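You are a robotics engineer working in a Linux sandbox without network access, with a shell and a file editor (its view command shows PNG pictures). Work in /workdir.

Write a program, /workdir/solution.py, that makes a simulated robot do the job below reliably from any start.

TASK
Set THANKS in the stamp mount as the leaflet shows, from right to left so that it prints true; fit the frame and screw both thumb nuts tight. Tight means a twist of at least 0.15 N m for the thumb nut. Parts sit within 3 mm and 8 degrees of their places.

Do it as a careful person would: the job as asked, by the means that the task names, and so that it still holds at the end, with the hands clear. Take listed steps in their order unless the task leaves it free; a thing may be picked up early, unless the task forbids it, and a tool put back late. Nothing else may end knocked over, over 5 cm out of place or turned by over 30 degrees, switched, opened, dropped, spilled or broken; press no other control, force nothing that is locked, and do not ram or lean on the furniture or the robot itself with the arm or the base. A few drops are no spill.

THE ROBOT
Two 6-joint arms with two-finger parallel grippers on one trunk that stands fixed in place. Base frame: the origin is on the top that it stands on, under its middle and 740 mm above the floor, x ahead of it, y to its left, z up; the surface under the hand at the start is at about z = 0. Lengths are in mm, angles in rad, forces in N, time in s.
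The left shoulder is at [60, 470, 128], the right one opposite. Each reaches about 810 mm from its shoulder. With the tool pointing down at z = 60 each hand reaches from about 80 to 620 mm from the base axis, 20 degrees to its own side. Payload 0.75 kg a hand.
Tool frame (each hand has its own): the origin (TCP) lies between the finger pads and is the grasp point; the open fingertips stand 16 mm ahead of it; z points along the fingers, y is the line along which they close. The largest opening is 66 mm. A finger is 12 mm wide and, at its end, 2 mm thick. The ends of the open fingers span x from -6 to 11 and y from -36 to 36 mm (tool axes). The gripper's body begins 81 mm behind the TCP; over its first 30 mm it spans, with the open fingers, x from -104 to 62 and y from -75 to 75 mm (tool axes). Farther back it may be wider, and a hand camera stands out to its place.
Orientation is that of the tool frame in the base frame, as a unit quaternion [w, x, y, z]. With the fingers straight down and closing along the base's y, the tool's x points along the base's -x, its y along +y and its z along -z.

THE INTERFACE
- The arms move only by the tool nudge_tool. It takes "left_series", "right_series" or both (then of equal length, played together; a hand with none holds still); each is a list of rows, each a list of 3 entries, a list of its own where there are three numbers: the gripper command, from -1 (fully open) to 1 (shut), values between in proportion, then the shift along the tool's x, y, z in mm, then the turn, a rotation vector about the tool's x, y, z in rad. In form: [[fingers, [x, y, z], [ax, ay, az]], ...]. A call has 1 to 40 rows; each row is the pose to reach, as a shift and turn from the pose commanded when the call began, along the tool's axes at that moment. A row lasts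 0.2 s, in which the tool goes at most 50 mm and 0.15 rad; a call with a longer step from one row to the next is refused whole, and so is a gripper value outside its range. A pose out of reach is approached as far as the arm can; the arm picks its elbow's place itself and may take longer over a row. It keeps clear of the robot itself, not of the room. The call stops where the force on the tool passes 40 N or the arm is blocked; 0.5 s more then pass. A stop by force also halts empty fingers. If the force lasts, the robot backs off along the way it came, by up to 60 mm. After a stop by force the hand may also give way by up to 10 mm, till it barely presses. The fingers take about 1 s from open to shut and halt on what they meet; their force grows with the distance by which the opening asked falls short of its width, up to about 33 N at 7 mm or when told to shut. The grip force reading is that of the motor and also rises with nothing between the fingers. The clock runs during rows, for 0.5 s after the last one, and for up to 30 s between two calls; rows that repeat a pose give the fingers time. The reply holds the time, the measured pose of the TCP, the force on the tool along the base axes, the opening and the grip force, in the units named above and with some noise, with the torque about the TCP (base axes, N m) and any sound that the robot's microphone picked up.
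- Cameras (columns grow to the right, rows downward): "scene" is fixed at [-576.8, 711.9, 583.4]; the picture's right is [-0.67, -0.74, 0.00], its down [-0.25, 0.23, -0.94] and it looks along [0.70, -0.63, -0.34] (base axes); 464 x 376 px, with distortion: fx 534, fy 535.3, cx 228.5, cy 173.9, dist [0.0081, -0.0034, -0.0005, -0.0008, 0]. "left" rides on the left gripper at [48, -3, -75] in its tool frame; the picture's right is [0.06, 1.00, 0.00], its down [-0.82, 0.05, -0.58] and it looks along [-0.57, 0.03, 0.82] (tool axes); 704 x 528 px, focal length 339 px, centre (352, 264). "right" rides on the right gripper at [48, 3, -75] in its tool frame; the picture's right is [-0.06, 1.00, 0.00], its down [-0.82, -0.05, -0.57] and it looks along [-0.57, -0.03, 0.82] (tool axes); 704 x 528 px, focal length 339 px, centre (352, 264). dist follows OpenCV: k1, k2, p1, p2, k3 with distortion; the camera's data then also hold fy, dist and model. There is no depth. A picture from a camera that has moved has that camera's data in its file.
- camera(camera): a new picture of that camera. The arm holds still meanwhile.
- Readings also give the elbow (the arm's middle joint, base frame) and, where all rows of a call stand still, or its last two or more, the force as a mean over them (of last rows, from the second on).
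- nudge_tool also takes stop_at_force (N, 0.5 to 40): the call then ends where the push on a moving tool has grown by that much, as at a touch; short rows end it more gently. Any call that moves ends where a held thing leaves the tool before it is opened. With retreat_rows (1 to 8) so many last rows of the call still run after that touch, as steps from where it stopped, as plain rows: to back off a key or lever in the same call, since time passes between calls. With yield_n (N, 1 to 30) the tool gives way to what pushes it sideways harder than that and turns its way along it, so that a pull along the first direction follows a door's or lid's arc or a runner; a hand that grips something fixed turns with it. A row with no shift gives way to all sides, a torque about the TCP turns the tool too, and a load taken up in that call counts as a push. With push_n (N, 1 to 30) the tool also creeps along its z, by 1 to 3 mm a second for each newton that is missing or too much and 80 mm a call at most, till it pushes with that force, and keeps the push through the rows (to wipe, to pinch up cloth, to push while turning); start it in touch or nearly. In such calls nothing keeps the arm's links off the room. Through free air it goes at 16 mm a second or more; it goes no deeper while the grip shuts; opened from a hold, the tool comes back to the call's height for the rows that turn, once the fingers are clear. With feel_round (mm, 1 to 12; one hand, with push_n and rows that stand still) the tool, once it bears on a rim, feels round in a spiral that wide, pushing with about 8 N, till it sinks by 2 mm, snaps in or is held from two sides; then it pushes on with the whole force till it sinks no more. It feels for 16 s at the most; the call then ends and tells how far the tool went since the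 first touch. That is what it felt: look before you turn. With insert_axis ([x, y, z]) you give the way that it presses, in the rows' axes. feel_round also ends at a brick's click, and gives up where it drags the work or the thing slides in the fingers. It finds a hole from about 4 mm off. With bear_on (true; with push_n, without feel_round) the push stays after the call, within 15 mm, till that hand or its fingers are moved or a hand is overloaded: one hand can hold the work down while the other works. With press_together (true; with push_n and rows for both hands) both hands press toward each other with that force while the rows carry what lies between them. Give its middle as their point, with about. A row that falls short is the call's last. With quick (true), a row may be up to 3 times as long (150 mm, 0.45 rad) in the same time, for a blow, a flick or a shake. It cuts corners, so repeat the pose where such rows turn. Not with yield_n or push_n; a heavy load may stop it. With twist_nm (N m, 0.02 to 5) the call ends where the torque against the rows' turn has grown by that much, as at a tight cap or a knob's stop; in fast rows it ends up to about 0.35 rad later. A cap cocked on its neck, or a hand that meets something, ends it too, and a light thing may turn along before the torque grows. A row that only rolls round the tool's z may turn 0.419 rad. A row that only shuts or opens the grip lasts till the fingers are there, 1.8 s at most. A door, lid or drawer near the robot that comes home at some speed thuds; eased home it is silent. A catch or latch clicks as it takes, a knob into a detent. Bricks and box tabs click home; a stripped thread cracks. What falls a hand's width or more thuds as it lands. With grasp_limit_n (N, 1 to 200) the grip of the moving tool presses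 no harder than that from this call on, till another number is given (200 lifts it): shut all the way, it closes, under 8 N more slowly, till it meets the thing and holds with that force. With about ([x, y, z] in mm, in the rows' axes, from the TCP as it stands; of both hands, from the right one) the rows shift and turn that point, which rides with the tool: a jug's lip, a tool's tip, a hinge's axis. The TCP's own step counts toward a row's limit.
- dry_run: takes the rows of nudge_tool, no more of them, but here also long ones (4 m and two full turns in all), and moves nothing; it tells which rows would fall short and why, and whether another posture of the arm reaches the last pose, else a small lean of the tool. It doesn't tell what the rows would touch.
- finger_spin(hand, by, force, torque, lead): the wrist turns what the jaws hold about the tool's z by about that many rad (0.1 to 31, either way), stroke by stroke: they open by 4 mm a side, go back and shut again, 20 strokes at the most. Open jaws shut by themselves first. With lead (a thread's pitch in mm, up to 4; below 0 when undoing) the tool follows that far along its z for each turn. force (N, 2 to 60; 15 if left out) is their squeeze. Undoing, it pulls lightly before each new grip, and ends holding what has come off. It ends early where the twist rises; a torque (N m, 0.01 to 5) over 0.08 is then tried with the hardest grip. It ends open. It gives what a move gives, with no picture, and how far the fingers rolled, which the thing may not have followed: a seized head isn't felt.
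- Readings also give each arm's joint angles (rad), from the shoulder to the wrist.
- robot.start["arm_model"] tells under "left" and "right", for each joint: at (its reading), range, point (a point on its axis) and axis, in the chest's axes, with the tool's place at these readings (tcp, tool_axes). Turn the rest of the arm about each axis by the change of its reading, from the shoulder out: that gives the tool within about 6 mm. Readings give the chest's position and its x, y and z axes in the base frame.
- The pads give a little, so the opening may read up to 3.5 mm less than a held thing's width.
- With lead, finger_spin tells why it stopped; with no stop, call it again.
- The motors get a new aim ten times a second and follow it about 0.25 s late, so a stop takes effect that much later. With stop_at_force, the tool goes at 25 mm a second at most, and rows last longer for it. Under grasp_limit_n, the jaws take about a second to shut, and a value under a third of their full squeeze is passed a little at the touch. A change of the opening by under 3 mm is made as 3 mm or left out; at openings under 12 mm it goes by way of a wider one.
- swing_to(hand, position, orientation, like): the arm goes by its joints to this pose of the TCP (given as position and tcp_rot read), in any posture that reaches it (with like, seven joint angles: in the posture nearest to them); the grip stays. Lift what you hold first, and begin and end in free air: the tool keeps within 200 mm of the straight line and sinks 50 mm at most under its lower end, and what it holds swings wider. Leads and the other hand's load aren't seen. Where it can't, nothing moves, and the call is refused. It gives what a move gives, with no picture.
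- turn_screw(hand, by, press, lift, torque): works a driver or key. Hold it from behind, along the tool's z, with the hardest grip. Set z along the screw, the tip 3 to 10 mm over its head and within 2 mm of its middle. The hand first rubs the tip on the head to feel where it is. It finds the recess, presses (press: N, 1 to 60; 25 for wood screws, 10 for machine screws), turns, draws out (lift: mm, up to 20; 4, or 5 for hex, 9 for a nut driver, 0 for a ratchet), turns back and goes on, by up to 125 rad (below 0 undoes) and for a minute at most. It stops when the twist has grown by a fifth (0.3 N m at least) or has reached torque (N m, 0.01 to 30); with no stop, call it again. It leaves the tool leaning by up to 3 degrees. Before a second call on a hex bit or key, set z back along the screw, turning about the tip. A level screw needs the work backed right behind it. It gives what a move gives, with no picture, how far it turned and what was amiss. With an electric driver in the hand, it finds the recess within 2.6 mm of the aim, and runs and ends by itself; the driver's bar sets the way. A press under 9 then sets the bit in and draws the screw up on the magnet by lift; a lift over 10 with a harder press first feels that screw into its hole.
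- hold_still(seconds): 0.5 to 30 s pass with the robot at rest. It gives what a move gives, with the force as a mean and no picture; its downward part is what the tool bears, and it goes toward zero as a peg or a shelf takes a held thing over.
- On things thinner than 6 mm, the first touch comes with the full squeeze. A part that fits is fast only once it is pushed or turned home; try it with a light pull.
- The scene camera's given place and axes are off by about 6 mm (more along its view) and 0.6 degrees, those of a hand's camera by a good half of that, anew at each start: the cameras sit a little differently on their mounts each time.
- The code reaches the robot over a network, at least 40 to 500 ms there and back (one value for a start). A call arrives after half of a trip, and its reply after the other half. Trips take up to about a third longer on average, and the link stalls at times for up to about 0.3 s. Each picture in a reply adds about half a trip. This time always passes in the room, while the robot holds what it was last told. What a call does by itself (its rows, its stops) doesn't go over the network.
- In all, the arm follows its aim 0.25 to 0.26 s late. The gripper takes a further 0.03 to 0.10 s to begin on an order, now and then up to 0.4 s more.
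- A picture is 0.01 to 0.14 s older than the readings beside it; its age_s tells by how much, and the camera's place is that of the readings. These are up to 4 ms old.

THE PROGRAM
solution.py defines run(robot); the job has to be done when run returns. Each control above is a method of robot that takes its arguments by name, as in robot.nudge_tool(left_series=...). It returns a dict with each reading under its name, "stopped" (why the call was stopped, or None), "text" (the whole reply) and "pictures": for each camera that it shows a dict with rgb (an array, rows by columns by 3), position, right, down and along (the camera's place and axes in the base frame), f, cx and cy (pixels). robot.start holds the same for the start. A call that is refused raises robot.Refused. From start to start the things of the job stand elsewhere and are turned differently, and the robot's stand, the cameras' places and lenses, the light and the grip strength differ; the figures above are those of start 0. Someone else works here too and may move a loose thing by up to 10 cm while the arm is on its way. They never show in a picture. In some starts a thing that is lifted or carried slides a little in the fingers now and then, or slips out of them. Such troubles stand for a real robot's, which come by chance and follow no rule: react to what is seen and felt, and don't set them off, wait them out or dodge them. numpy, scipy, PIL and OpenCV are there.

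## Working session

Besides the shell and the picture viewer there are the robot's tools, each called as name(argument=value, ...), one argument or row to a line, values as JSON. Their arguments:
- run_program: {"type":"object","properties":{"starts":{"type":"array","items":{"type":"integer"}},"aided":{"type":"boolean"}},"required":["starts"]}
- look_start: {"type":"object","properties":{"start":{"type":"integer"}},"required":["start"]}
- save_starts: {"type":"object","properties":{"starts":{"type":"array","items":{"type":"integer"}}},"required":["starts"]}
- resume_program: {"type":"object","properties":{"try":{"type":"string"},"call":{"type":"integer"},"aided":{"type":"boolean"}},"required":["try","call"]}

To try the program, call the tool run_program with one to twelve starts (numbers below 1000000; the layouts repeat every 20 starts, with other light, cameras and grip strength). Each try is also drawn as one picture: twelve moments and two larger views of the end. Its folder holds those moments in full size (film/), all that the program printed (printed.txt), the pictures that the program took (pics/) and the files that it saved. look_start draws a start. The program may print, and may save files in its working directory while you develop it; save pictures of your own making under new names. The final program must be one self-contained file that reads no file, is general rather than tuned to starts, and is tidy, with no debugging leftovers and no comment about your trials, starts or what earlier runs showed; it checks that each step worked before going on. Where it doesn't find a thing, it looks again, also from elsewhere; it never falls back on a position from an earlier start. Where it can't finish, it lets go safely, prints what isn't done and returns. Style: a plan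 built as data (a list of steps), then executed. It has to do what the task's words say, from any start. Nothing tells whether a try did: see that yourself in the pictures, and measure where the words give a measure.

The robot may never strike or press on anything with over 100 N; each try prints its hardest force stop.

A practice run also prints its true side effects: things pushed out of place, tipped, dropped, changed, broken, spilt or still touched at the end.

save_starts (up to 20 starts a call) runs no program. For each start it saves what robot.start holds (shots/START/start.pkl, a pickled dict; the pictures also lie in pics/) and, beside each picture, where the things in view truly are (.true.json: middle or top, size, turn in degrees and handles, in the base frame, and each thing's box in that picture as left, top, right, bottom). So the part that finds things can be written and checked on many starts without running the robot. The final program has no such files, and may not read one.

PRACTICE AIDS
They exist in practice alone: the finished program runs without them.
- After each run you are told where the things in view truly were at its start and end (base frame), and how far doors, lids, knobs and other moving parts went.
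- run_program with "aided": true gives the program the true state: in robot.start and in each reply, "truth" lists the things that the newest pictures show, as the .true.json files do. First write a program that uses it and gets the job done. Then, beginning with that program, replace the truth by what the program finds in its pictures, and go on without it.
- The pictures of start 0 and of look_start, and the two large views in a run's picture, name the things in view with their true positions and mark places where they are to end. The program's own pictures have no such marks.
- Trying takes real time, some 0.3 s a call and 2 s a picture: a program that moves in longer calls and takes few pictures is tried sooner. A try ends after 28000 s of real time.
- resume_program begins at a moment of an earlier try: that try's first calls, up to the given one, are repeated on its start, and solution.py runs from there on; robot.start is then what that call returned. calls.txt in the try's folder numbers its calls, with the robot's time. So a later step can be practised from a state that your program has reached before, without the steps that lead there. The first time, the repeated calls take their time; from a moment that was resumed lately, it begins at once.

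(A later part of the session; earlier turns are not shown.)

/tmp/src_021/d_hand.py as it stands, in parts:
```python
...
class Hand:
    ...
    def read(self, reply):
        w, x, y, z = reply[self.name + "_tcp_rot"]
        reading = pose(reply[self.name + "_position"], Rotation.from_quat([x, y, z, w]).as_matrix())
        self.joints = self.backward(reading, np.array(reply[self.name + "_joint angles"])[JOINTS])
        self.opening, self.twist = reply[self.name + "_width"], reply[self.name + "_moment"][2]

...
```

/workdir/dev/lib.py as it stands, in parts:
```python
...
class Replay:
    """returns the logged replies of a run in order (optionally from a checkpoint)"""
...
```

run_program(
  starts=[202,203,204,205,206,208,210,214,207,213,201,211],
  aided=true,
)

```text
start 202: the program ran to its end; ended at 1084 s after 472 calls; force stops 0; side effects: none; picture: runs/022_start202/film.png
truly, at the start (base frame, mm): letter t block middle [405.0, 144.0, 14.0], turned 99.0 degrees; letter h block middle [502.0, -311.0, 14.0], turned 65.0 degrees; letter a block middle [164.0, 9.0, 14.0], turned 142.0 degrees; letter n block middle [368.0, -383.0, 14.0], turned -108.0 degrees; letter k block middle [392.0, 64.0, 14.0], turned 54.0 degrees; letter s block middle [397.0, 203.0, 14.0], turned 45.0 degrees; metal frame middle [241.0, -117.0, 14.0], turned -90.0 degrees; thumb nut middle [155.0, 70.0, 6.0], turned 95.0 degrees; thumb nut middle [427.0, -10.0, 6.0], turned 83.0 degrees; stamp mount middle [335.0, -70.0, 20.0], turned -90.0 degrees; frame rest middle [241.0, -117.0, 6.0], turned -90.0 degrees; letter u block middle [435.0, -96.0, 14.0], turned -87.0 degrees; letter o block middle [439.0, 60.0, 14.0], turned -94.0 degrees;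 leaflet middle [584.0, 17.0, 133.0], turned -91.0 degrees; yellow ribbon spool middle [442.0, 436.0, 42.0], turned 0.0 degrees; red ribbon spool middle [442.0, 488.0, 42.0], turned 0.0 degrees
truly, at the end (base frame, mm): letter t block middle [336.0, -118.0, 32.0], turned -90.0 degrees; letter h block middle [336.0, -99.0, 32.0], turned -90.0 degrees; letter a block middle [336.0, -80.0, 32.0], turned -90.0 degrees; letter n block middle [336.0, -61.0, 32.0], turned 90.0 degrees; letter k block middle [336.0, -43.0, 32.0], turned -90.0 degrees; letter s block middle [336.0, -24.0, 32.0], turned -90.0 degrees; metal frame middle [336.0, -70.0, 28.0], turned 90.0 degrees; thumb nut middle [336.0, -162.0, 35.0], turned -166.0 degrees; thumb nut middle [336.0, 22.0, 35.0], turned 95.0 degrees; frame rest middle [241.0, -117.0, 6.0], turned -90.0 degrees; stamp mount middle [336.0, -70.0, 20.0], turned -90.0 degrees; letter u block middle [435.0, -96.0, 14.0], turned -87.0 degrees; letter o block middle [439.0, 60.0, 14.0], turned -94.0 degrees
The first nut is tight: the wrist read 0.31 and 0.32 N m.
fit second nut: the right hand did not get through its move: stopped in row 7 (right hand): the held thing left the tool; the commanded pose is now the measured one
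The second nut is tight: the wrist read 0.31 and 0.29 N m.
THANKS is set, the frame is on and both nuts are tight.

start 203: the program ran to its end; ended at 1082 s after 441 calls; force stops 0; side effects: none; picture: runs/022_start203/film.png
truly, at the start (base frame, mm): letter t block middle [249.0, 147.0, 14.0], turned 49.0 degrees; letter h block middle [286.0, -309.0, 14.0], turned 45.0 degrees; letter a block middle [443.0, -146.0, 14.0], turned -134.0 degrees; letter n block middle [387.0, -350.0, 14.0], turned 82.0 degrees; letter k block middle [394.0, 3.0, 14.0], turned 159.0 degrees; letter s block middle [237.0, -225.0, 14.0], turned -171.0 degrees; metal frame middle [237.0, -70.0, 14.0], turned -90.0 degrees; thumb nut middle [159.0, 9.0, 6.0], turned 86.0 degrees; thumb nut middle [337.0, -263.0, 6.0], turned 27.0 degrees; stamp mount middle [335.0, -70.0, 20.0], turned -90.0 degrees; frame rest middle [237.0, -70.0, 6.0], turned -90.0 degrees; letter o block middle [439.0, 60.0, 14.0], turned -94.0 degrees; letter u block middle [435.0, -96.0, 14.0], turned -87.0 degrees; leaflet middle [602.0, -64.0, 133.0], turned -96.0 degrees
truly, at the end (base frame, mm): letter t block middle [335.0, -118.0, 32.0], turned -90.0 degrees; letter h block middle [336.0, -99.0, 32.0], turned -90.0 degrees; letter a block middle [335.0, -80.0, 32.0], turned -90.0 degrees; letter n block middle [336.0, -61.0, 32.0], turned -90.0 degrees; letter k block middle [336.0, -42.0, 32.0], turned -90.0 degrees; letter s block middle [336.0, -23.0, 32.0], turned -90.0 degrees; metal frame middle [336.0, -70.0, 28.0], turned 90.0 degrees; thumb nut middle [335.0, -162.0, 35.0], turned 147.0 degrees; thumb nut middle [336.0, 22.0, 35.0], turned 98.0 degrees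; stamp mount middle [335.0, -70.0, 20.0], turned -90.0 degrees; frame rest middle [237.0, -70.0, 6.0], turned -90.0 degrees; letter u block middle [435.0, -96.0, 14.0], turned -87.0 degrees; letter o block middle [439.0, 60.0, 14.0], turned -94.0 degrees; leaflet middle [602.0, -64.0, 133.0], turned -96.0 degrees
The first nut is tight: the wrist read 0.31 and 0.34 N m.
fit second nut: the right hand did not get through its move: stopped in row 6 (right hand): the held thing left the tool; the commanded pose is now the measured one
The second nut is tight: the wrist read 0.28 and 0.34 N m.
THANKS is set, the frame is on and both nuts are tight.

start 204: the program ran to its end; ended at 1029 s after 434 calls; force stops 0; side effects: none; picture: runs/022_start204/film.png
truly, at the start (base frame, mm): letter t block middle [152.0, -215.0, 14.0], turned 7.0 degrees; letter h block middle [439.0, -149.0, 14.0], turned -151.0 degrees; letter a block middle [419.0, -210.0, 14.0], turned -41.0 degrees; letter n block middle [468.0, -50.0, 14.0], turned -169.0 degrees; letter k block middle [259.0, -196.0, 14.0], turned -130.0 degrees; letter s block middle [466.0, 10.0, 14.0], turned -140.0 degrees; metal frame middle [248.0, 37.0, 14.0], turned -97.0 degrees; thumb nut middle [279.0, 246.0, 6.0], turned 130.0 degrees; thumb nut middle [472.0, -258.0, 6.0], turned 174.0 degrees; red ribbon spool middle [442.0, 488.0, 42.0], turned 0.0 degrees; yellow ribbon spool middle [442.0, 436.0, 42.0], turned 0.0 degrees; blue ribbon spool middle [442.0, 540.0, 42.0], turned 0.0 degrees; green ribbon spool middle [442.0, 592.0, 42.0], turned 0.0 degrees; dispenser cradle middle [335.0, 540.0, 29.0], turned -90.0 degrees; spool rest middle [442.0, 540.0, 18.0], turned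 -90.0 degrees; orange ribbon spool middle [442.0, 644.0, 42.0], turned 0.0 degrees
truly, at the end (base frame, mm): letter t block middle [336.0, -118.0, 32.0], turned -90.0 degrees; letter h block middle [336.0, -99.0, 32.0], turned -90.0 degrees; letter a block middle [335.0, -80.0, 32.0], turned -90.0 degrees; letter n block middle [335.0, -61.0, 32.0], turned 90.0 degrees; letter k block middle [335.0, -42.0, 32.0], turned -90.0 degrees; letter s block middle [335.0, -23.0, 32.0], turned -90.0 degrees; metal frame middle [336.0, -69.0, 28.0], turned 90.0 degrees; thumb nut middle [336.0, -161.0, 35.0], turned -158.0 degrees; thumb nut middle [336.0, 23.0, 35.0], turned -175.0 degrees; wooden rod middle [238.0, 436.0, 20.0], turned 90.0 degrees; rod rest middle [238.0, 433.0, 11.0], turned -90.0 degrees; yellow ribbon spool middle [442.0, 436.0, 42.0], turned 0.0 degrees; red ribbon spool middle [442.0, 488.0, 42.0], turned 0.0 degrees; dispenser cradle middle [335.0, 540.0, 29.0], turned -90.0 degrees; blue ribbon spool middle [442.0, 540.0, 42.0], turned 0.0 degrees; spool rest middle [442.0, 540.0, 18.0], turned -90.0 degrees
The first nut is tight: the wrist read 0.34 and 0.36 N m.
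The second nut is tight: the wrist read 0.30 and 0.33 N m.
THANKS is set, the frame is on and both nuts are tight.

start 205: the program ran to its end; ended at 1009 s after 462 calls; force stops 0; side effects: none; picture: runs/022_start205/film.png
truly, at the start (base frame, mm): letter t block middle [386.0, -220.0, 14.0], turned 168.0 degrees; letter h block middle [114.0, -263.0, 14.0], turned 47.0 degrees; letter a block middle [323.0, 102.0, 14.0], turned -115.0 degrees; letter n block middle [380.0, -390.0, 14.0], turned -131.0 degrees; letter k block middle [362.0, 173.0, 14.0], turned -25.0 degrees; letter s block middle [181.0, -356.0, 14.0], turned 85.0 degrees; metal frame middle [191.0, -96.0, 14.0], turned -92.0 degrees; thumb nut middle [126.0, -79.0, 6.0], turned 127.0 degrees; thumb nut middle [266.0, -311.0, 6.0], turned 53.0 degrees; letter o block middle [389.0, 10.0, 14.0], turned -94.0 degrees; stamp mount middle [285.0, -120.0, 20.0], turned -90.0 degrees; frame rest middle [191.0, -96.0, 6.0], turned -92.0 degrees; letter u block middle [385.0, -146.0, 14.0], turned -87.0 degrees; leaflet middle [535.0, -140.0, 133.0], turned -89.0 degrees; wooden rod middle [188.0, 386.0, 20.0], turned 90.0 degrees; yellow ribbon spool middle [392.0, 386.0, 42.0], turned 0.0 degrees
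truly, at the end (base frame, mm): letter t block middle [285.0, -168.0, 32.0], turned -90.0 degrees; letter h block middle [285.0, -149.0, 32.0], turned -90.0 degrees; letter a block middle [285.0, -131.0, 32.0], turned -90.0 degrees; letter n block middle [285.0, -112.0, 32.0], turned 90.0 degrees; letter k block middle [285.0, -93.0, 32.0], turned -90.0 degrees; letter s block middle [285.0, -74.0, 32.0], turned -90.0 degrees; metal frame middle [285.0, -121.0, 28.0], turned 90.0 degrees; thumb nut middle [285.0, -212.0, 35.0], turned -157.0 degrees; thumb nut middle [286.0, -28.0, 35.0], turned 126.0 degrees; wooden rod middle [188.0, 386.0, 20.0], turned 90.0 degrees; yellow ribbon spool middle [392.0, 386.0, 42.0], turned 0.0 degrees; rod rest middle [188.0, 383.0, 11.0], turned -90.0 degrees; red ribbon spool middle [392.0, 438.0, 42.0], turned 0.0 degrees; dispenser cradle middle [285.0, 490.0, 29.0], turned -90.0 degrees; spool rest middle [392.0, 490.0, 18.0], turned -90.0 degrees; stamp mount middle [286.0, -120.0, 20.0], turned -90.0 degrees
The first nut is tight: the wrist read 0.32 and 0.32 N m.
The second nut is tight: the wrist read 0.30 and 0.33 N m.
THANKS is set, the frame is on and both nuts are tight.

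start 206: the program ran to its end; ended at 968 s after 457 calls; force stops 0; side effects: none; picture: runs/022_start206/film.png
truly, at the start (base frame, mm): letter t block middle [477.0, -35.0, 14.0], turned -10.0 degrees; letter h block middle [439.0, -192.0, 14.0], turned -152.0 degrees; letter a block middle [182.0, 115.0, 14.0], turned 112.0 degrees; letter n block middle [264.0, -263.0, 14.0], turned 112.0 degrees; letter k block middle [159.0, 61.0, 14.0], turned -57.0 degrees; letter s block middle [385.0, -244.0, 14.0], turned 102.0 degrees; metal frame middle [231.0, -37.0, 14.0], turned -89.0 degrees; thumb nut middle [175.0, -153.0, 6.0], turned -123.0 degrees; thumb nut middle [153.0, -213.0, 6.0], turned -69.0 degrees; stamp mount middle [335.0, -70.0, 20.0], turned -90.0 degrees; letter o block middle [439.0, 60.0, 14.0], turned -94.0 degrees; letter u block middle [435.0, -96.0, 14.0], turned -87.0 degrees; frame rest middle [231.0, -37.0, 6.0], turned -89.0 degrees; leaflet middle [613.0, -81.0, 133.0], turned -90.0 degrees; wooden rod middle [238.0, 436.0, 20.0], turned 90.0 degrees; yellow ribbon spool middle [442.0, 436.0, 42.0], turned 0.0 degrees
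truly, at the end (base frame, mm): letter t block middle [336.0, -119.0, 32.0], turned -90.0 degrees; letter h block middle [335.0, -100.0, 32.0], turned 90.0 degrees; letter a block middle [335.0, -81.0, 32.0], turned -90.0 degrees; letter n block middle [335.0, -62.0, 32.0], turned -90.0 degrees; letter k block middle [335.0, -44.0, 32.0], turned -90.0 degrees; letter s block middle [335.0, -25.0, 32.0], turned -90.0 degrees; metal frame middle [336.0, -72.0, 28.0], turned 90.0 degrees; thumb nut middle [336.0, 21.0, 35.0], turned -162.0 degrees; thumb nut middle [336.0, -163.0, 35.0], turned 1.0 degrees; wooden rod middle [238.0, 436.0, 20.0], turned 90.0 degrees; stamp mount middle [336.0, -71.0, 20.0], turned -90.0 degrees; letter u block middle [435.0, -96.0, 14.0], turned -87.0 degrees; frame rest middle [231.0, -37.0, 6.0], turned -89.0 degrees; letter o block middle [439.0, 60.0, 14.0], turned -94.0 degrees
The first nut is tight: the wrist read 0.33 and 0.25 N m.
The second nut is tight: the wrist read 0.30 and 0.32 N m.
THANKS is set, the frame is on and both nuts are tight.

start 208: the program ran to its end; ended at 895 s after 431 calls; force stops 0; side effects: none; picture: runs/022_start208/film.png
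truly, at the start (base frame, mm): letter t block middle [97.0, -237.0, 14.0], turned 42.0 degrees; letter h block middle [477.0, -344.0, 14.0], turned 96.0 degrees; letter a block middle [253.0, 62.0, 14.0], turned 20.0 degrees; letter n block middle [151.0, -349.0, 14.0], turned 124.0 degrees; letter k block middle [366.0, -76.0, 14.0], turned 159.0 degrees; letter s block middle [282.0, -325.0, 14.0], turned -29.0 degrees; metal frame middle [176.0, -133.0, 14.0], turned -92.0 degrees; thumb nut middle [75.0, -76.0, 6.0], turned 138.0 degrees; thumb nut middle [398.0, -346.0, 6.0], turned 121.0 degrees; blue ribbon spool middle [392.0, 490.0, 42.0], turned 0.0 degrees; red ribbon spool middle [392.0, 438.0, 42.0], turned 0.0 degrees; green ribbon spool middle [392.0, 542.0, 42.0], turned 0.0 degrees; yellow ribbon spool middle [392.0, 386.0, 42.0], turned 0.0 degrees; leaflet middle [569.0, 490.0, 133.0], turned -90.0 degrees; spool rest middle [392.0, 490.0, 18.0], turned -90.0 degrees; orange ribbon spool middle [392.0, 594.0, 42.0], turned 0.0 degrees
truly, at the end (base frame, mm): letter t block middle [285.0, -168.0, 32.0], turned -90.0 degrees; letter h block middle [285.0, -149.0, 32.0], turned -90.0 degrees; letter a block middle [285.0, -130.0, 32.0], turned -90.0 degrees; letter n block middle [285.0, -111.0, 32.0], turned -90.0 degrees; letter k block middle [285.0, -92.0, 32.0], turned -90.0 degrees; letter s block middle [286.0, -73.0, 32.0], turned -91.0 degrees; metal frame middle [286.0, -120.0, 28.0], turned 90.0 degrees; thumb nut middle [285.0, -211.0, 35.0], turned -96.0 degrees; thumb nut middle [286.0, -27.0, 35.0], turned 133.0 degrees; wooden rod middle [188.0, 386.0, 20.0], turned 90.0 degrees; yellow ribbon spool middle [392.0, 386.0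, 42.0], turned 0.0 degrees; rod rest middle [188.0, 383.0, 11.0], turned -90.0 degrees; red ribbon spool middle [392.0, 438.0, 42.0], turned 0.0 degrees; dispenser cradle middle [285.0, 490.0, 29.0], turned -90.0 degrees; blue ribbon spool middle [392.0, 490.0, 42.0], turned 0.0 degrees; spool rest middle [392.0, 490.0, 18.0], turned -90.0 degrees
The first nut is tight: the wrist read 0.32 and 0.35 N m.
The second nut is tight: the wrist read 0.32 and 0.32 N m.
THANKS is set, the frame is on and both nuts are tight.

start 210: the program ran to its end; ended at 1267 s after 654 calls; force stops 0; side effects: none; picture: runs/022_start210/film.png
truly, at the start (base frame, mm): letter t block middle [253.0, -362.0, 14.0], turned -126.0 degrees; letter h block middle [396.0, -100.0, 14.0], turned 3.0 degrees; letter a block middle [223.0, 152.0, 14.0], turned 112.0 degrees; letter n block middle [340.0, -277.0, 14.0], turned 98.0 degrees; letter k block middle [115.0, 12.0, 14.0], turned 20.0 degrees; metal frame middle [214.0, -85.0, 14.0], turned -93.0 degrees; thumb nut middle [376.0, 200.0, 6.0], turned -165.0 degrees; thumb nut middle [265.0, -259.0, 6.0], turned 41.0 degrees; red ribbon spool middle [442.0, 488.0, 42.0], turned 0.0 degrees; yellow ribbon spool middle [442.0, 436.0, 42.0], turned 0.0 degrees; blue ribbon spool middle [442.0, 540.0, 42.0], turned 0.0 degrees; green ribbon spool middle [442.0, 592.0, 42.0], turned 0.0 degrees; dispenser cradle middle [335.0, 540.0, 29.0], turned -90.0 degrees; spool rest middle [442.0, 540.0, 18.0], turned -90.0 degrees; orange ribbon spool middle [442.0, 644.0, 42.0], turned 0.0 degrees; leaflet middle [619.0, 540.0, 133.0], turned -90.0 degrees
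truly, at the end (base frame, mm): letter t block middle [334.0, -118.0, 32.0], turned -90.0 degrees; letter h block middle [334.0, -99.0, 32.0], turned -90.0 degrees; letter a block middle [334.0, -80.0, 32.0], turned -91.0 degrees; letter n block middle [335.0, -61.0, 32.0], turned -91.0 degrees; letter k block middle [335.0, -43.0, 32.0], turned -91.0 degrees; letter s block middle [335.0, -24.0, 32.0], turned -91.0 degrees; metal frame middle [334.0, -71.0, 28.0], turned 90.0 degrees; thumb nut middle [336.0, 22.0, 35.0], turned 88.0 degrees; thumb nut middle [334.0, -162.0, 35.0], turned 113.0 degrees; wooden rod middle [238.0, 436.0, 20.0], turned 90.0 degrees; rod rest middle [238.0, 433.0, 11.0], turned -90.0 degrees; yellow ribbon spool middle [442.0, 436.0, 42.0], turned 0.0 degrees; red ribbon spool middle [442.0, 488.0, 42.0], turned 0.0 degrees; dispenser cradle middle [335.0, 540.0, 29.0], turned -90.0 degrees; blue ribbon spool middle [442.0, 540.0, 42.0], turned 0.0 degrees; frame rest middle [214.0, -85.0, 6.0], turned -93.0 degrees
The first nut is tight: the wrist read 0.34 and 0.33 N m.
fit second nut: second nut does not go in
fit second nut: second nut does not go in
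The second nut is tight: the wrist read 0.34 and 0.34 N m.
THANKS is set, the frame is on and both nuts are tight.

start 214: the program ran to its end; ended at 962 s after 468 calls; force stops 0; side effects: none; picture: runs/022_start214/film.png
truly, at the start (base frame, mm): letter t block middle [294.0, 119.0, 14.0], turned 31.0 degrees; letter h block middle [199.0, -342.0, 14.0], turned -161.0 degrees; letter a block middle [442.0, -22.0, 14.0], turned -178.0 degrees; letter n block middle [159.0, -193.0, 14.0], turned 60.0 degrees; letter k block middle [336.0, -304.0, 14.0], turned -124.0 degrees; letter s block middle [392.0, -117.0, 14.0], turned -8.0 degrees; metal frame middle [228.0, -139.0, 14.0], turned -89.0 degrees; thumb nut middle [152.0, -62.0, 6.0], turned -110.0 degrees; thumb nut middle [426.0, -261.0, 6.0], turned 3.0 degrees; stamp mount middle [335.0, -70.0, 20.0], turned -90.0 degrees; frame rest middle [228.0, -139.0, 6.0], turned -89.0 degrees; letter o block middle [439.0, 60.0, 14.0], turned -94.0 degrees; letter u block middle [435.0, -96.0, 14.0], turned -87.0 degrees; leaflet middle [601.0, -120.0, 133.0], turned -87.0 degrees; wooden rod middle [238.0, 436.0, 20.0], turned 90.0 degrees
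truly, at the end (base frame, mm): letter t block middle [334.0, -118.0, 32.0], turned -91.0 degrees; letter h block middle [334.0, -99.0, 32.0], turned -91.0 degrees; letter a block middle [335.0, -80.0, 32.0], turned -91.0 degrees; letter n block middle [335.0, -61.0, 32.0], turned -91.0 degrees; letter k block middle [335.0, -42.0, 32.0], turned -91.0 degrees; letter s block middle [335.0, -23.0, 32.0], turned -91.0 degrees; metal frame middle [334.0, -69.0, 28.0], turned 90.0 degrees; thumb nut middle [334.0, -161.0, 35.0], turned -33.0 degrees; thumb nut middle [336.0, 23.0, 35.0], turned 86.0 degrees; wooden rod middle [238.0, 436.0, 20.0], turned 90.0 degrees; rod rest middle [238.0, 433.0, 11.0], turned -90.0 degrees; frame rest middle [228.0, -139.0, 6.0], turned -89.0 degrees; stamp mount middle [335.0, -69.0, 20.0], turned -91.0 degrees; letter u block middle [435.0, -96.0, 14.0], turned -87.0 degrees; letter o block middle [439.0, 60.0, 14.0], turned -94.0 degrees; leaflet middle [601.0, -120.0, 133.0], turned -87.0 degrees
fit first nut: the right hand did not get through its move: stopped in row 6 (right hand): the held thing left the tool; the commanded pose is now the measured one
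The first nut is tight: the wrist read 0.32 and 0.24 N m.
fit second nut: the right hand did not get through its move: stopped in row 6 (right hand): the held thing left the tool; the commanded pose is now the measured one
The second nut is tight: the wrist read 0.30 and 0.31 N m.
THANKS is set, the frame is on and both nuts are tight.

start 207: the program ran to its end; ended at 1065 s after 477 calls; force stops 0; side effects: none; picture: runs/022_start207/film.png
truly, at the start (base frame, mm): letter t block middle [421.0, 111.0, 14.0], turned -15.0 degrees; letter h block middle [404.0, -290.0, 14.0], turned -138.0 degrees; letter a block middle [283.0, 106.0, 14.0], turned 169.0 degrees; letter n block middle [541.0, -308.0, 14.0], turned -50.0 degrees; letter k block middle [385.0, -66.0, 14.0], turned -2.0 degrees; letter s block middle [405.0, -13.0, 14.0], turned 7.0 degrees; metal frame middle [200.0, -55.0, 14.0], turned -112.0 degrees; thumb nut middle [466.0, -10.0, 6.0], turned 138.0 degrees; thumb nut middle [326.0, -269.0, 6.0], turned 19.0 degrees; letter o block middle [439.0, 60.0, 14.0], turned -94.0 degrees; stamp mount middle [335.0, -70.0, 20.0], turned -90.0 degrees; frame rest middle [200.0, -55.0, 6.0], turned -112.0 degrees; letter u block middle [435.0, -96.0, 14.0], turned -87.0 degrees; leaflet middle [620.0, -46.0, 133.0], turned -92.0 degrees; yellow ribbon spool middle [442.0, 436.0, 42.0], turned 0.0 degrees; rod rest middle [238.0, 433.0, 11.0], turned -90.0 degrees
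truly, at the end (base frame, mm): letter t block middle [334.0, -117.0, 32.0], turned -90.0 degrees; letter h block middle [334.0, -98.0, 32.0], turned -90.0 degrees; letter a block middle [334.0, -80.0, 32.0], turned -91.0 degrees; letter n block middle [335.0, -61.0, 32.0], turned 89.0 degrees; letter k block middle [335.0, -42.0, 32.0], turned -90.0 degrees; letter s block middle [335.0, -23.0, 32.0], turned -90.0 degrees; metal frame middle [334.0, -69.0, 28.0], turned -90.0 degrees; thumb nut middle [334.0, -161.0, 35.0], turned -153.0 degrees; thumb nut middle [336.0, 23.0, 35.0], turned 91.0 degrees; stamp mount middle [335.0, -69.0, 20.0], turned -91.0 degrees; letter u block middle [435.0, -96.0, 14.0], turned -87.0 degrees; frame rest middle [200.0, -55.0, 6.0], turned -112.0 degrees; letter o block middle [439.0, 60.0, 14.0], turned -94.0 degrees
The first nut is tight: the wrist read 0.30 and 0.30 N m.
The second nut is tight: the wrist read 0.32 and 0.32 N m.
THANKS is set, the frame is on and both nuts are tight.

start 213: the program ran to its end; ended at 1497 s after 724 calls; force stops 0; side effects: none; picture: runs/022_start213/film.png
truly, at the start (base frame, mm): letter t block middle [420.0, 134.0, 14.0], turned 73.0 degrees; letter h block middle [385.0, 92.0, 14.0], turned -90.0 degrees; letter a block middle [232.0, 166.0, 14.0], turned 159.0 degrees; letter n block middle [236.0, -322.0, 14.0], turned -7.0 degrees; letter k block middle [114.0, -6.0, 14.0], turned 34.0 degrees; letter s block middle [431.0, -293.0, 14.0], turned 66.0 degrees; metal frame middle [230.0, -92.0, 14.0], turned -96.0 degrees; thumb nut middle [264.0, 84.0, 6.0], turned 71.0 degrees; thumb nut middle [360.0, -376.0, 6.0], turned 104.0 degrees;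 letter u block middle [435.0, -96.0, 14.0], turned -87.0 degrees; stamp mount middle [335.0, -70.0, 20.0], turned -90.0 degrees; leaflet middle [580.0, -72.0, 133.0], turned -90.0 degrees; frame rest middle [230.0, -92.0, 6.0], turned -96.0 degrees; letter o block middle [439.0, 60.0, 14.0], turned -94.0 degrees; wooden rod middle [238.0, 436.0, 20.0], turned 90.0 degrees; yellow ribbon spool middle [442.0, 436.0, 42.0], turned 0.0 degrees
truly, at the end (base frame, mm): letter t block middle [336.0, -117.0, 32.0], turned -90.0 degrees; letter h block middle [336.0, -98.0, 32.0], turned -90.0 degrees; letter a block middle [336.0, -79.0, 32.0], turned -90.0 degrees; letter n block middle [336.0, -60.0, 32.0], turned -90.0 degrees; letter k block middle [336.0, -41.0, 32.0], turned -90.0 degrees; letter s block middle [336.0, -22.0, 32.0], turned -90.0 degrees; metal frame middle [336.0, -69.0, 28.0], turned 90.0 degrees; thumb nut middle [175.0, -98.0, 6.0], turned 75.0 degrees; thumb nut middle [336.0, 23.0, 35.0], turned -178.0 degrees; frame rest middle [230.0, -92.0, 6.0], turned -96.0 degrees; stamp mount middle [336.0, -69.0, 20.0], turned -90.0 degrees; letter u block middle [435.0, -96.0, 14.0], turned -87.0 degrees; letter o block middle [439.0, 60.0, 14.0], turned -94.0 degrees; leaflet middle [580.0, -72.0, 133.0], turned -90.0 degrees
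The first nut is tight: the wrist read 0.30 and 0.30 N m.
fit second nut: the grasp on second nut missed
fit second nut: second nut does not go in
fit second nut: second nut does not go in
fit second nut: second nut does not go in
fit second nut: second nut does not go in
Not done: fit second nut; tighten second nut; check T H A N K S frame first nut second nut.

start 201: the program ran to its end; ended at 752 s after 469 calls; force stops 0; side effects: none; picture: runs/022_start201/film.png
truly, at the start (base frame, mm): letter t block middle [387.0, -154.0, 14.0], turned -12.0 degrees; letter h block middle [97.0, -214.0, 14.0], turned -45.0 degrees; letter a block middle [414.0, -37.0, 14.0], turned -71.0 degrees; letter n block middle [251.0, -335.0, 14.0], turned -157.0 degrees; letter k block middle [378.0, 164.0, 14.0], turned -23.0 degrees; letter s block middle [86.0, 2.0, 14.0], turned -49.0 degrees; metal frame middle [185.0, -86.0, 14.0], turned -88.0 degrees; thumb nut middle [164.0, 128.0, 6.0], turned 116.0 degrees; thumb nut middle [195.0, 67.0, 6.0], turned -17.0 degrees; letter o block middle [389.0, 60.0, 14.0], turned -94.0 degrees; stamp mount middle [285.0, -70.0, 20.0], turned -90.0 degrees; letter u block middle [385.0, -96.0, 14.0], turned -87.0 degrees; frame rest middle [185.0, -86.0, 6.0], turned -88.0 degrees; leaflet middle [573.0, -132.0, 133.0], turned -90.0 degrees; wooden rod middle [188.0, 436.0, 20.0], turned 90.0 degrees; yellow ribbon spool middle [392.0, 436.0, 42.0], turned 0.0 degrees
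truly, at the end (base frame, mm): letter t block middle [285.0, -118.0, 32.0], turned -90.0 degrees; letter h block middle [285.0, -99.0, 32.0], turned -90.0 degrees; letter a block middle [285.0, -80.0, 32.0], turned -90.0 degrees; letter n block middle [285.0, -61.0, 32.0], turned 90.0 degrees; letter k block middle [285.0, -42.0, 32.0], turned -91.0 degrees; letter s block middle [285.0, -23.0, 32.0], turned -91.0 degrees; metal frame middle [285.0, -69.0, 28.0], turned 90.0 degrees; thumb nut middle [164.0, 128.0, 6.0], turned 116.0 degrees; thumb nut middle [285.0, 23.0, 41.0], turned -103.0 degrees; wooden rod middle [188.0, 436.0, 20.0], turned 90.0 degrees; spool rest middle [392.0, 540.0, 18.0], turned -90.0 degrees; letter u block middle [385.0, -96.0, 14.0], turned -87.0 degrees; stamp mount middle [285.0, -69.0, 20.0], turned -90.0 degrees; frame rest middle [185.0, -86.0, 6.0], turned -88.0 degrees; letter o block middle [389.0, 60.0, 14.0], turned -94.0 degrees; leaflet middle [573.0, -132.0, 133.0], turned -90.0 degrees
tighten first nut: the grasp on first nut missed
fit first nut: first nut is not to be found
fit first nut: first nut is not to be found
fit first nut: first nut is not to be found
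fit first nut: first nut is not to be found
fit first nut: first nut is not to be found
Not done: fit first nut; tighten first nut; fit second nut; tighten second nut; check T H A N K S frame first nut second nut.

start 211: the program ran to its end; ended at 1189 s after 485 calls; force stops 0; side effects: none; picture: runs/022_start211/film.png
truly, at the start (base frame, mm): letter t block middle [428.0, -280.0, 14.0], turned -159.0 degrees; letter h block middle [479.0, -259.0, 14.0], turned 71.0 degrees; letter a block middle [272.0, 106.0, 14.0], turned -71.0 degrees; letter n block middle [416.0, -39.0, 14.0], turned -26.0 degrees; letter k block middle [448.0, -152.0, 14.0], turned -10.0 degrees; letter s block middle [110.0, -117.0, 14.0], turned 25.0 degrees; metal frame middle [246.0, -75.0, 14.0], turned -92.0 degrees; thumb nut middle [471.0, 142.0, 6.0], turned 24.0 degrees; thumb nut middle [173.0, -280.0, 6.0], turned 149.0 degrees; letter o block middle [439.0, 60.0, 14.0], turned -94.0 degrees; stamp mount middle [335.0, -70.0, 20.0], turned -90.0 degrees; letter u block middle [435.0, -96.0, 14.0], turned -87.0 degrees; frame rest middle [246.0, -75.0, 6.0], turned -92.0 degrees; leaflet middle [624.0, -92.0, 133.0], turned -93.0 degrees
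truly, at the end (base frame, mm): letter t block middle [336.0, -118.0, 32.0], turned -90.0 degrees; letter h block middle [336.0, -99.0, 32.0], turned -90.0 degrees; letter a block middle [336.0, -80.0, 32.0], turned -90.0 degrees; letter n block middle [336.0, -61.0, 32.0], turned 90.0 degrees; letter k block middle [336.0, -42.0, 32.0], turned -90.0 degrees; letter s block middle [336.0, -23.0, 32.0], turned -90.0 degrees; metal frame middle [335.0, -69.0, 28.0], turned 90.0 degrees; thumb nut middle [336.0, -161.0, 35.0], turned 39.0 degrees; thumb nut middle [336.0, 23.0, 35.0], turned -137.0 degrees; frame rest middle [246.0, -75.0, 6.0], turned -92.0 degrees; stamp mount middle [336.0, -69.0, 20.0], turned -90.0 degrees; letter u block middle [435.0, -96.0, 14.0], turned -87.0 degrees; letter o block middle [439.0, 60.0, 14.0], turned -94.0 degrees
fit frame: the right hand did not get through its move: stopped in row 6 (right hand): the held thing left the tool; the commanded pose is now the measured one
The first nut is tight: the wrist read 0.32 and 0.32 N m.
The second nut is tight: the wrist read 0.33 and 0.29 N m.
THANKS is set, the frame is on and both nuts are tight.
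```

```bash
cd /workdir; python3 dev/brief.py 22
```

```text
201: 752s cpu58.64 | su | T:rr | H | A | N | K:l s-1,-3,0/1 | S | ch | fr | fi | tifi | fi | fi | fi | fi | fi
   #10 c218 p48 tighten first nut the grasp on first nut missed
   #11 c275 p73 fit first nut first nut is not to be found
   #12 c323 p95 fit first nut first nut is not to be found
   #13 c371 p117 fit first nut first nut is not to be found
   #14 c419 p139 fit first nut first nut is not to be found
   #15 c467 p161 fit first nut first nut is not to be found
202: 1084s cpu53.75 | su | T:llrR | H | A s0,-0,2/0 | N | K:l | S:l | ch | fr | fi:rrR | tifi | se | se | tise | ch
   #11 c353 p57 fit second nut the right hand stopped in row 7 (right hand): the held thing left the tool
203: 1082s cpu50.25 | su | T:lr s0,-1,2/0 | H | A | N | K | S | ch | fr | fi | tifi | se | se | tise | ch
   #11 c318 p53 fit second nut the right hand stopped in row 6 (right hand): the held thing left the tool
204: 1029s cpu52.81 | su | T:rr | H | A | N | K | S s-0,-0,3/0 | ch | fr | fi | tifi | se:lrR | tise | ch
205: 1009s cpu55.28 | su | T | H | A:lrR | N | K:l s1,-0,-5/1 | S | ch | fr | fi | tifi | se p3 | tise | ch
206: 968s cpu55.98 | su | T | H | A:rlrR | N | K p2 | S | ch | fr | fi p2 s2,1,-3/0 | tifi | se p2 | tise | ch
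207: 1065s cpu57.26 | su | T:lrR s-0,1,-2/0 | H | A:l | N:rrR s0,-1,-3/2 | K | S | ch | fr | fi p2 | tifi | se:rrR s1,0,-4/1 | tise | ch
208: 895s cpu49.54 | su | T | H | A s0,-0,2/0 | N:rrR s0,-1,-3/0 | K | S | ch | fr | fi | tifi | se | tise | ch
210: 1266s cpu97.74 | su | T | H | A:lrR | N | K | S:lrR s0,0,3/4 | ch | fr | fi:l | tifi | seR p10 | seR p10 o3 | se p5 | tise | ch
   #11 c414 p66 fit second nut second nut does not go in
   #12 c499 p79 fit second nut second nut does not go in
211: 1188s cpu59.41 | su | T | H s0,0,-3/0 | A:l | N s0,0,3/1 | K | S p2 | ch | fr | fr | fi p2 | tifi | se:llrR | tise | ch
   #8 c178 p41 fit frame the right hand stopped in row 6 (right hand): the held thing left the tool
213: 1496s cpu116.96 | su | T:lrR | H:lrR | A:l | N | K | S | ch | fr | fi | tifi | se:lrR o5 | seR p10 o2 | seR p10 | seR p10 | seR p10
   #11 c369 p56 fit second nut the grasp on second nut missed
   #12 c452 p68 fit second nut second nut does not go in
   #13 c540 p81 fit second nut second nut does not go in
   #14 c629 p94 fit second nut second nut does not go in
   #15 c713 p107 fit second nut second nut does not go in
214: 962s cpu51.08 | su | T:lrR | H | A | N s-0,-0,-3/0 | K | S:rr s0,-0,2/0 | ch | fr | fi | fi | tifi o4 | se | se | tise | ch
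   #9 c221 p49 fit first nut the right hand stopped in row 6 (right hand): the held thing left the tool
   #12 c346 p56 fit second nut the right hand stopped in row 6 (right hand): the held thing left the tool
```

```bash
cd /workdir; grep -n "STEP" runs/022_start201/notes.txt | tail -12; awk '/STEP 9 /,/STEP 12 /' runs/022_start201/notes.txt | cut -c1-230 | head -70
```

```text
82:[118 p30 191s] ==== STEP 5 fit K
99:[139 p34 226s] ==== STEP 6 fit S
117:[162 p38 265s] ==== STEP 7 check T H A N K S
130:[167 p40 276s] ==== STEP 8 fit frame
154:[191 p44 319s] ==== STEP 9 fit first nut
167:[210 p47 358s] ==== STEP 10 tighten first nut
176:[220 p48 382s] ==== STEP 11 fit first nut
181:[275 p73 469s] ==== STEP 12 fit first nut
183:[323 p95 538s] ==== STEP 13 fit first nut
185:[371 p117 608s] ==== STEP 14 fit first nut
187:[419 p139 678s] ==== STEP 15 fit first nut
189:[467 p161 747s] ==== STEP 16 end
[191 p44 319s] ==== STEP 9 fit first nut
[191 p44 319s] approach first nut right 0.00 <205.1 69.8 17.8 y-0.0 t-0.0,-0.0> direct
[194 p45 326s] spot first nut <200.2 68.7 -0.1 y-0.0 t0.0,0.0> 74 0.85 True ['164,128,6/116/0', '195,67,6/-17/0']
[197 p45 330s] take first nut (-0.2 0.1 0.5 | -0.1 -0.1 0.2) 24.40 32.70
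[201 p46 338s] held first nut (0.6 0.1 -0.6 | -0.0 -0.1 -0.0) 68 0.97 <292.0 24.6 63.2 y89.6 t-0.1,-0.1> ['164,128,6/116/0', '287,23,70/73/0'] 24.40
[201 p46 338s] mount (-1.1 -1.2 -1.0 | 0.1 -0.0 -0.0) 117 0.78
[203 p47 341s] held first nut (0.0 -0.0 -0.1 | -0.0 -0.0 -0.0) 66 0.94 <291.1 24.3 48.2 y89.7 t-0.2,-0.4> ['164,128,6/116/0', '286,22,55/73/1'] 24.40
[203 p47 341s] mount (-1.1 -1.3 -0.7 | -0.1 -0.0 0.0) 112 0.83
[204 p47 343s]   lower (-0.1 -0.6 10.1 | -0.2 0.0 0.2) [-7.3, -17.5, -2.0] ['164,128,6/116/0', '286,21,51/73/0']
[205 p47 345s]   lower (0.2 0.0 5.9 | -0.1 0.3 0.2) [2.2, 4.5, 3.5] ['164,128,6/116/0', '285,21,47/73/0']
[206 p47 346s]   lower (-0.1 0.4 1.8 | -0.1 0.3 0.1) [2.1, 2.7, 3.9] ['164,128,6/116/0', '285,21,43/73/0']
[207 p47 348s]   lower (-0.0 0.3 0.2 | -0.1 0.3 0.1) [2.5, 7.2, 11.9] ['164,128,6/116/0', '285,21,41/73/0']
[209 p47 356s] stroke 3.06 <290.1 20.9 52.2 y-86.2 t0.2,0.1> 24.40 ([5.6, 13.1, 5.3], [-0.11, 0.09, 0.06]) 34.61 ['164,128,6/116/0', '285,23,41/-103/0'] ['285,-69,20/-90/0']
[210 p47 358s] ==== STEP 10 tighten first nut
[214 p48 367s] mount (-1.9 2.5 0.3 | 0.1 -0.1 -0.2) 656 0.90
[214 p48 367s]    fitted N <-0.2 8.5 17.9 y-90.3 t0.0,0.4> 55 0.92 True ['285,-61,32/90/0']
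[214 p48 367s]    fitted K <0.0 27.7 17.6 y-90.8 t-0.1,-0.1> 54 0.93 True ['285,-42,32/-91/0']
[214 p48 367s]    fitted S <-0.1 46.8 18.0 y-90.9 t-0.0,0.2> 43 0.84 True ['285,-23,32/-91/0']
[214 p48 367s]    fitted frame <0.6 0.0 25.6 y179.9 t-0.0,0.2> 171 0.91 True ['285,-69,28/90/0']
[214 p48 367s]    fitted first nut <-0.0 92.4 36.1 y90.0 t-0.0,0.0> 75 0.86 False ['164,128,6/116/0', '285,23,41/-103/0']
[217 p48 377s] grip (0.7 0.7 -0.1 | -0.1 0.1 -0.1) ['164,128,6/116/0', '285,23,41/-103/0'] ['285,-69,20/-90/0']
[218 p48 378s] TROUBLE tighten first nut the grasp on first nut missed
[220 p48 382s] ==== STEP 11 fit first nut
[228 p51 401s] fallen first nut 3 3 <297.9 24.6 -1.5 y0.0 t0.0,0.0> 0 0.00 [297.91  24.56  12.5 ] ['164,128,6/116/0', '285,23,41/-103/0']
[228 p51 401s] fallen first nut 3 3 <274.0 25.3 9.0 y0.0 t51.1,0.0> 0 0.00 [286.46  25.34  15.36] ['164,128,6/116/0', '285,23,41/-103/0']
[228 p51 401s] fallen first nut 3 3 <290.6 4.4 -1.5 y0.0 t0.0,0.0> 0 0.00 [290.56   4.37  12.5 ] ['164,128,6/116/0', '285,23,41/-103/0']
[275 p73 469s] TROUBLE fit first nut first nut is not to be found
[275 p73 469s] ==== STEP 12 fit first nut
```

```bash
cd /workdir; cat > /tmp/q.py <<'EOF'
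exec(open('dev/lib.py').read())
r=Replay('22/201')
for k in range(213,222):
    m,kw,rep=r.log[k]
    if m=='camera': print(k,m); continue
    s=kw.get('left_series') or kw.get('right_series')
    print(k,m,len(s or []),s and s[-1], rep['left_position'],rep['left_width'],rep['left_grasp_force'],rep['left_ft_force'],rep['time_s'], rep['text'][:0])
print(r.log[218][2]['text'])
EOF
python3 /tmp/q.py; head -5 runs/022_start201/notes.txt; grep -E "left|right" runs/022_start201/notes.txt | head -3
```

```text
213 nudge_tool 15 [-1.0, [-30.74605473637277, -291.0401279593777, 167.17600467281667], [-0.011704189261653257, 0.06073652814294275, 1.557767499312847]] [281.5, 31.7, 109.1] 65.9 0.1 [-8.0, 13.7, -3.1] 366.9 
214 camera
215 nudge_tool 20 [-0.1212121212121211, [7.388337644599695, 2.9133111968402545, 3.621708095238631], [0.025009786555669617, -0.036309213866938916, -2.5428795773349298]] [282.6, 37.9, 92.9] 36.6 0.1 [3.0, -6.5, -2.0] 373.3 
216 nudge_tool 6 [-0.1212121212121211, [-1.3433710733424107, 0.18989985287595346, 3.646318089539278], [0.0003076962796229482, -6.94324405840097e-05, -0.532986964956939]] [282.7, 39.0, 89.8] 36.6 0.3 [6.0, -11.0, 1.2] 375.2 
217 nudge_tool 6 [-0.1212121212121211, [-0.7835104818097065, 0.5478848564742407, 35.05366012335327], [-0.023387788798916898, -0.03154761247300848, -0.00044959547209017734]] [281.0, 37.1, 71.8] 36.6 0.0 [0.5, -2.9, 3.8] 377.2 
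218 nudge_tool 1 [1.0, [0.0, 0.0, 0.0], [0.0, 0.0, 0.0]] [281.1, 37.2, 70.6] 0.0 25.8 [1.0, -0.2, 3.3] 378.5 
219 nudge_tool 1 [0.6363636363636364, [0.0, 0.0, 0.0], [0.0, 0.0, 0.0]] [281.0, 37.3, 70.2] 11.8 0.1 [-0.6, 2.1, 2.7] 379.6 
220 nudge_tool 6 [0.6363636363636364, [2.579401802349871, 4.986682193401123, -56.15394418688501], [0.020643615142297695, 0.04041802444366233, 0.013416425336299097]] [280.2, 38.5, 106.0] 11.8 0.1 [-1.1, 1.5, -6.1] 381.6 
221 nudge_tool 20 [-1.0, [-18.480982077767198, 16.00954590906889, -26.33118651563487], [-0.02402239081555899, -0.002259652823566041, 2.4563410221326745]] [268.6, 55.2, 136.0] 65.9 0.0 [2.7, -5.8, -3.2] 386.4 
time_s: 378.5
left_position: [281.1, 37.2, 70.6]
left_tcp_rot: [0.049, 0.707, -0.705, -0.033]
left_ft_force: [1.0, -0.2, 3.3]
left_mean force: [0.95, -0.78, 3.35]
left_moment: [0.19, 0.2, 0.0]
left_width: 0.0
left_grasp_force: 25.8
left_joint angles: [1.052, 0.541, 0.0, 1.319, 0.117, 1.321, 2.594]
left_elbow: [162.1, 292.1, 355.0]
right_position: [268.3, -335.2, 247.6]
right_tcp_rot: [0.001, -0.031, 0.999, -0.017]
right_ft_force: [3.9, 1.4, 0.2]
right_mean force: [2.98, 2.53, 0.65]
right_moment: [-0.01, -0.09, -0.05]
right_width: 65.9
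right_grasp_force: 0.1
right_joint angles: [0.599, -0.354, 0.0, 1.868, -0.028, 1.646, 0.532]
right_elbow: [20.0, -496.8, 430.1]
left joints allow a turn about the tool's z of: [5.585, -0.349]
chest position: [-0.1, 0.1, 128.1]
chest axes: [[1.0, 0.0, 0.0], [0.0, 1.0, 0.0], [0.0, 0.0, 1.0]]
[0 p0 0s] ==== STEP 0 survey
[30 p13 39s] mount <290.3 -67.9 0.0 y-0.3 t0.0,0.0> ['285,-70,20/-90/0'] 6 13
[30 p13 39s] left [  38.   24.    5. -113.  -70.  -24.] (0.4 6.1 -3.0 | 0.2 0.5 -0.8) [np.float64(2.8), np.float64(1.2), np.float64(1.3), np.float64(2.9), np.float64(2.1), np.float64(1.5), np.float64(1.3), np.float64(2.3)]
[30 p13 39s] right [-15.  -0.  -1.  30. -13.  52.] (-1.0 -0.1 -2.1 | -0.1 -0.1 0.2) [np.float64(0.9), np.float64(0.8), np.float64(0.8), np.float64(1.1), np.float64(1.0), np.float64(0.7), np.float64(0.6), np.float64(0.7), np.float64(1.4), np.float64(1.0), np.float64(1.8)]
[30 p13 39s] leaflet <486.0 -130.0 0.0 y-0.7 t0.0,0.0> <485.2 -140.7 0.3 y-0.7 t0.2,0.0> 127 0.99 []
[30 p13 39s] left [  38.   24.    5. -113.  -70.  -24.] (0.4 6.1 -3.0 | 0.2 0.5 -0.8) [np.float64(2.8), np.float64(1.2), np.float64(1.3), np.float64(2.9), np.float64(2.1), np.float64(1.5), np.float64(1.3), np.float64(2.3)]
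[30 p13 39s] right [-15.  -0.  -1.  30. -13.  52.] (-1.0 -0.1 -2.1 | -0.1 -0.1 0.2) [np.float64(0.9), np.float64(0.8), np.float64(0.8), np.float64(1.1), np.float64(1.0), np.float64(0.7), np.float64(0.6), np.float64(0.7), np.float64(1.4), np.float64(1.0), np.float64(1.8)]
[30 p13 39s] approach T right 0.01 <395.0 -152.7 27.5 y-10.0 t0.0,0.0> direct
```

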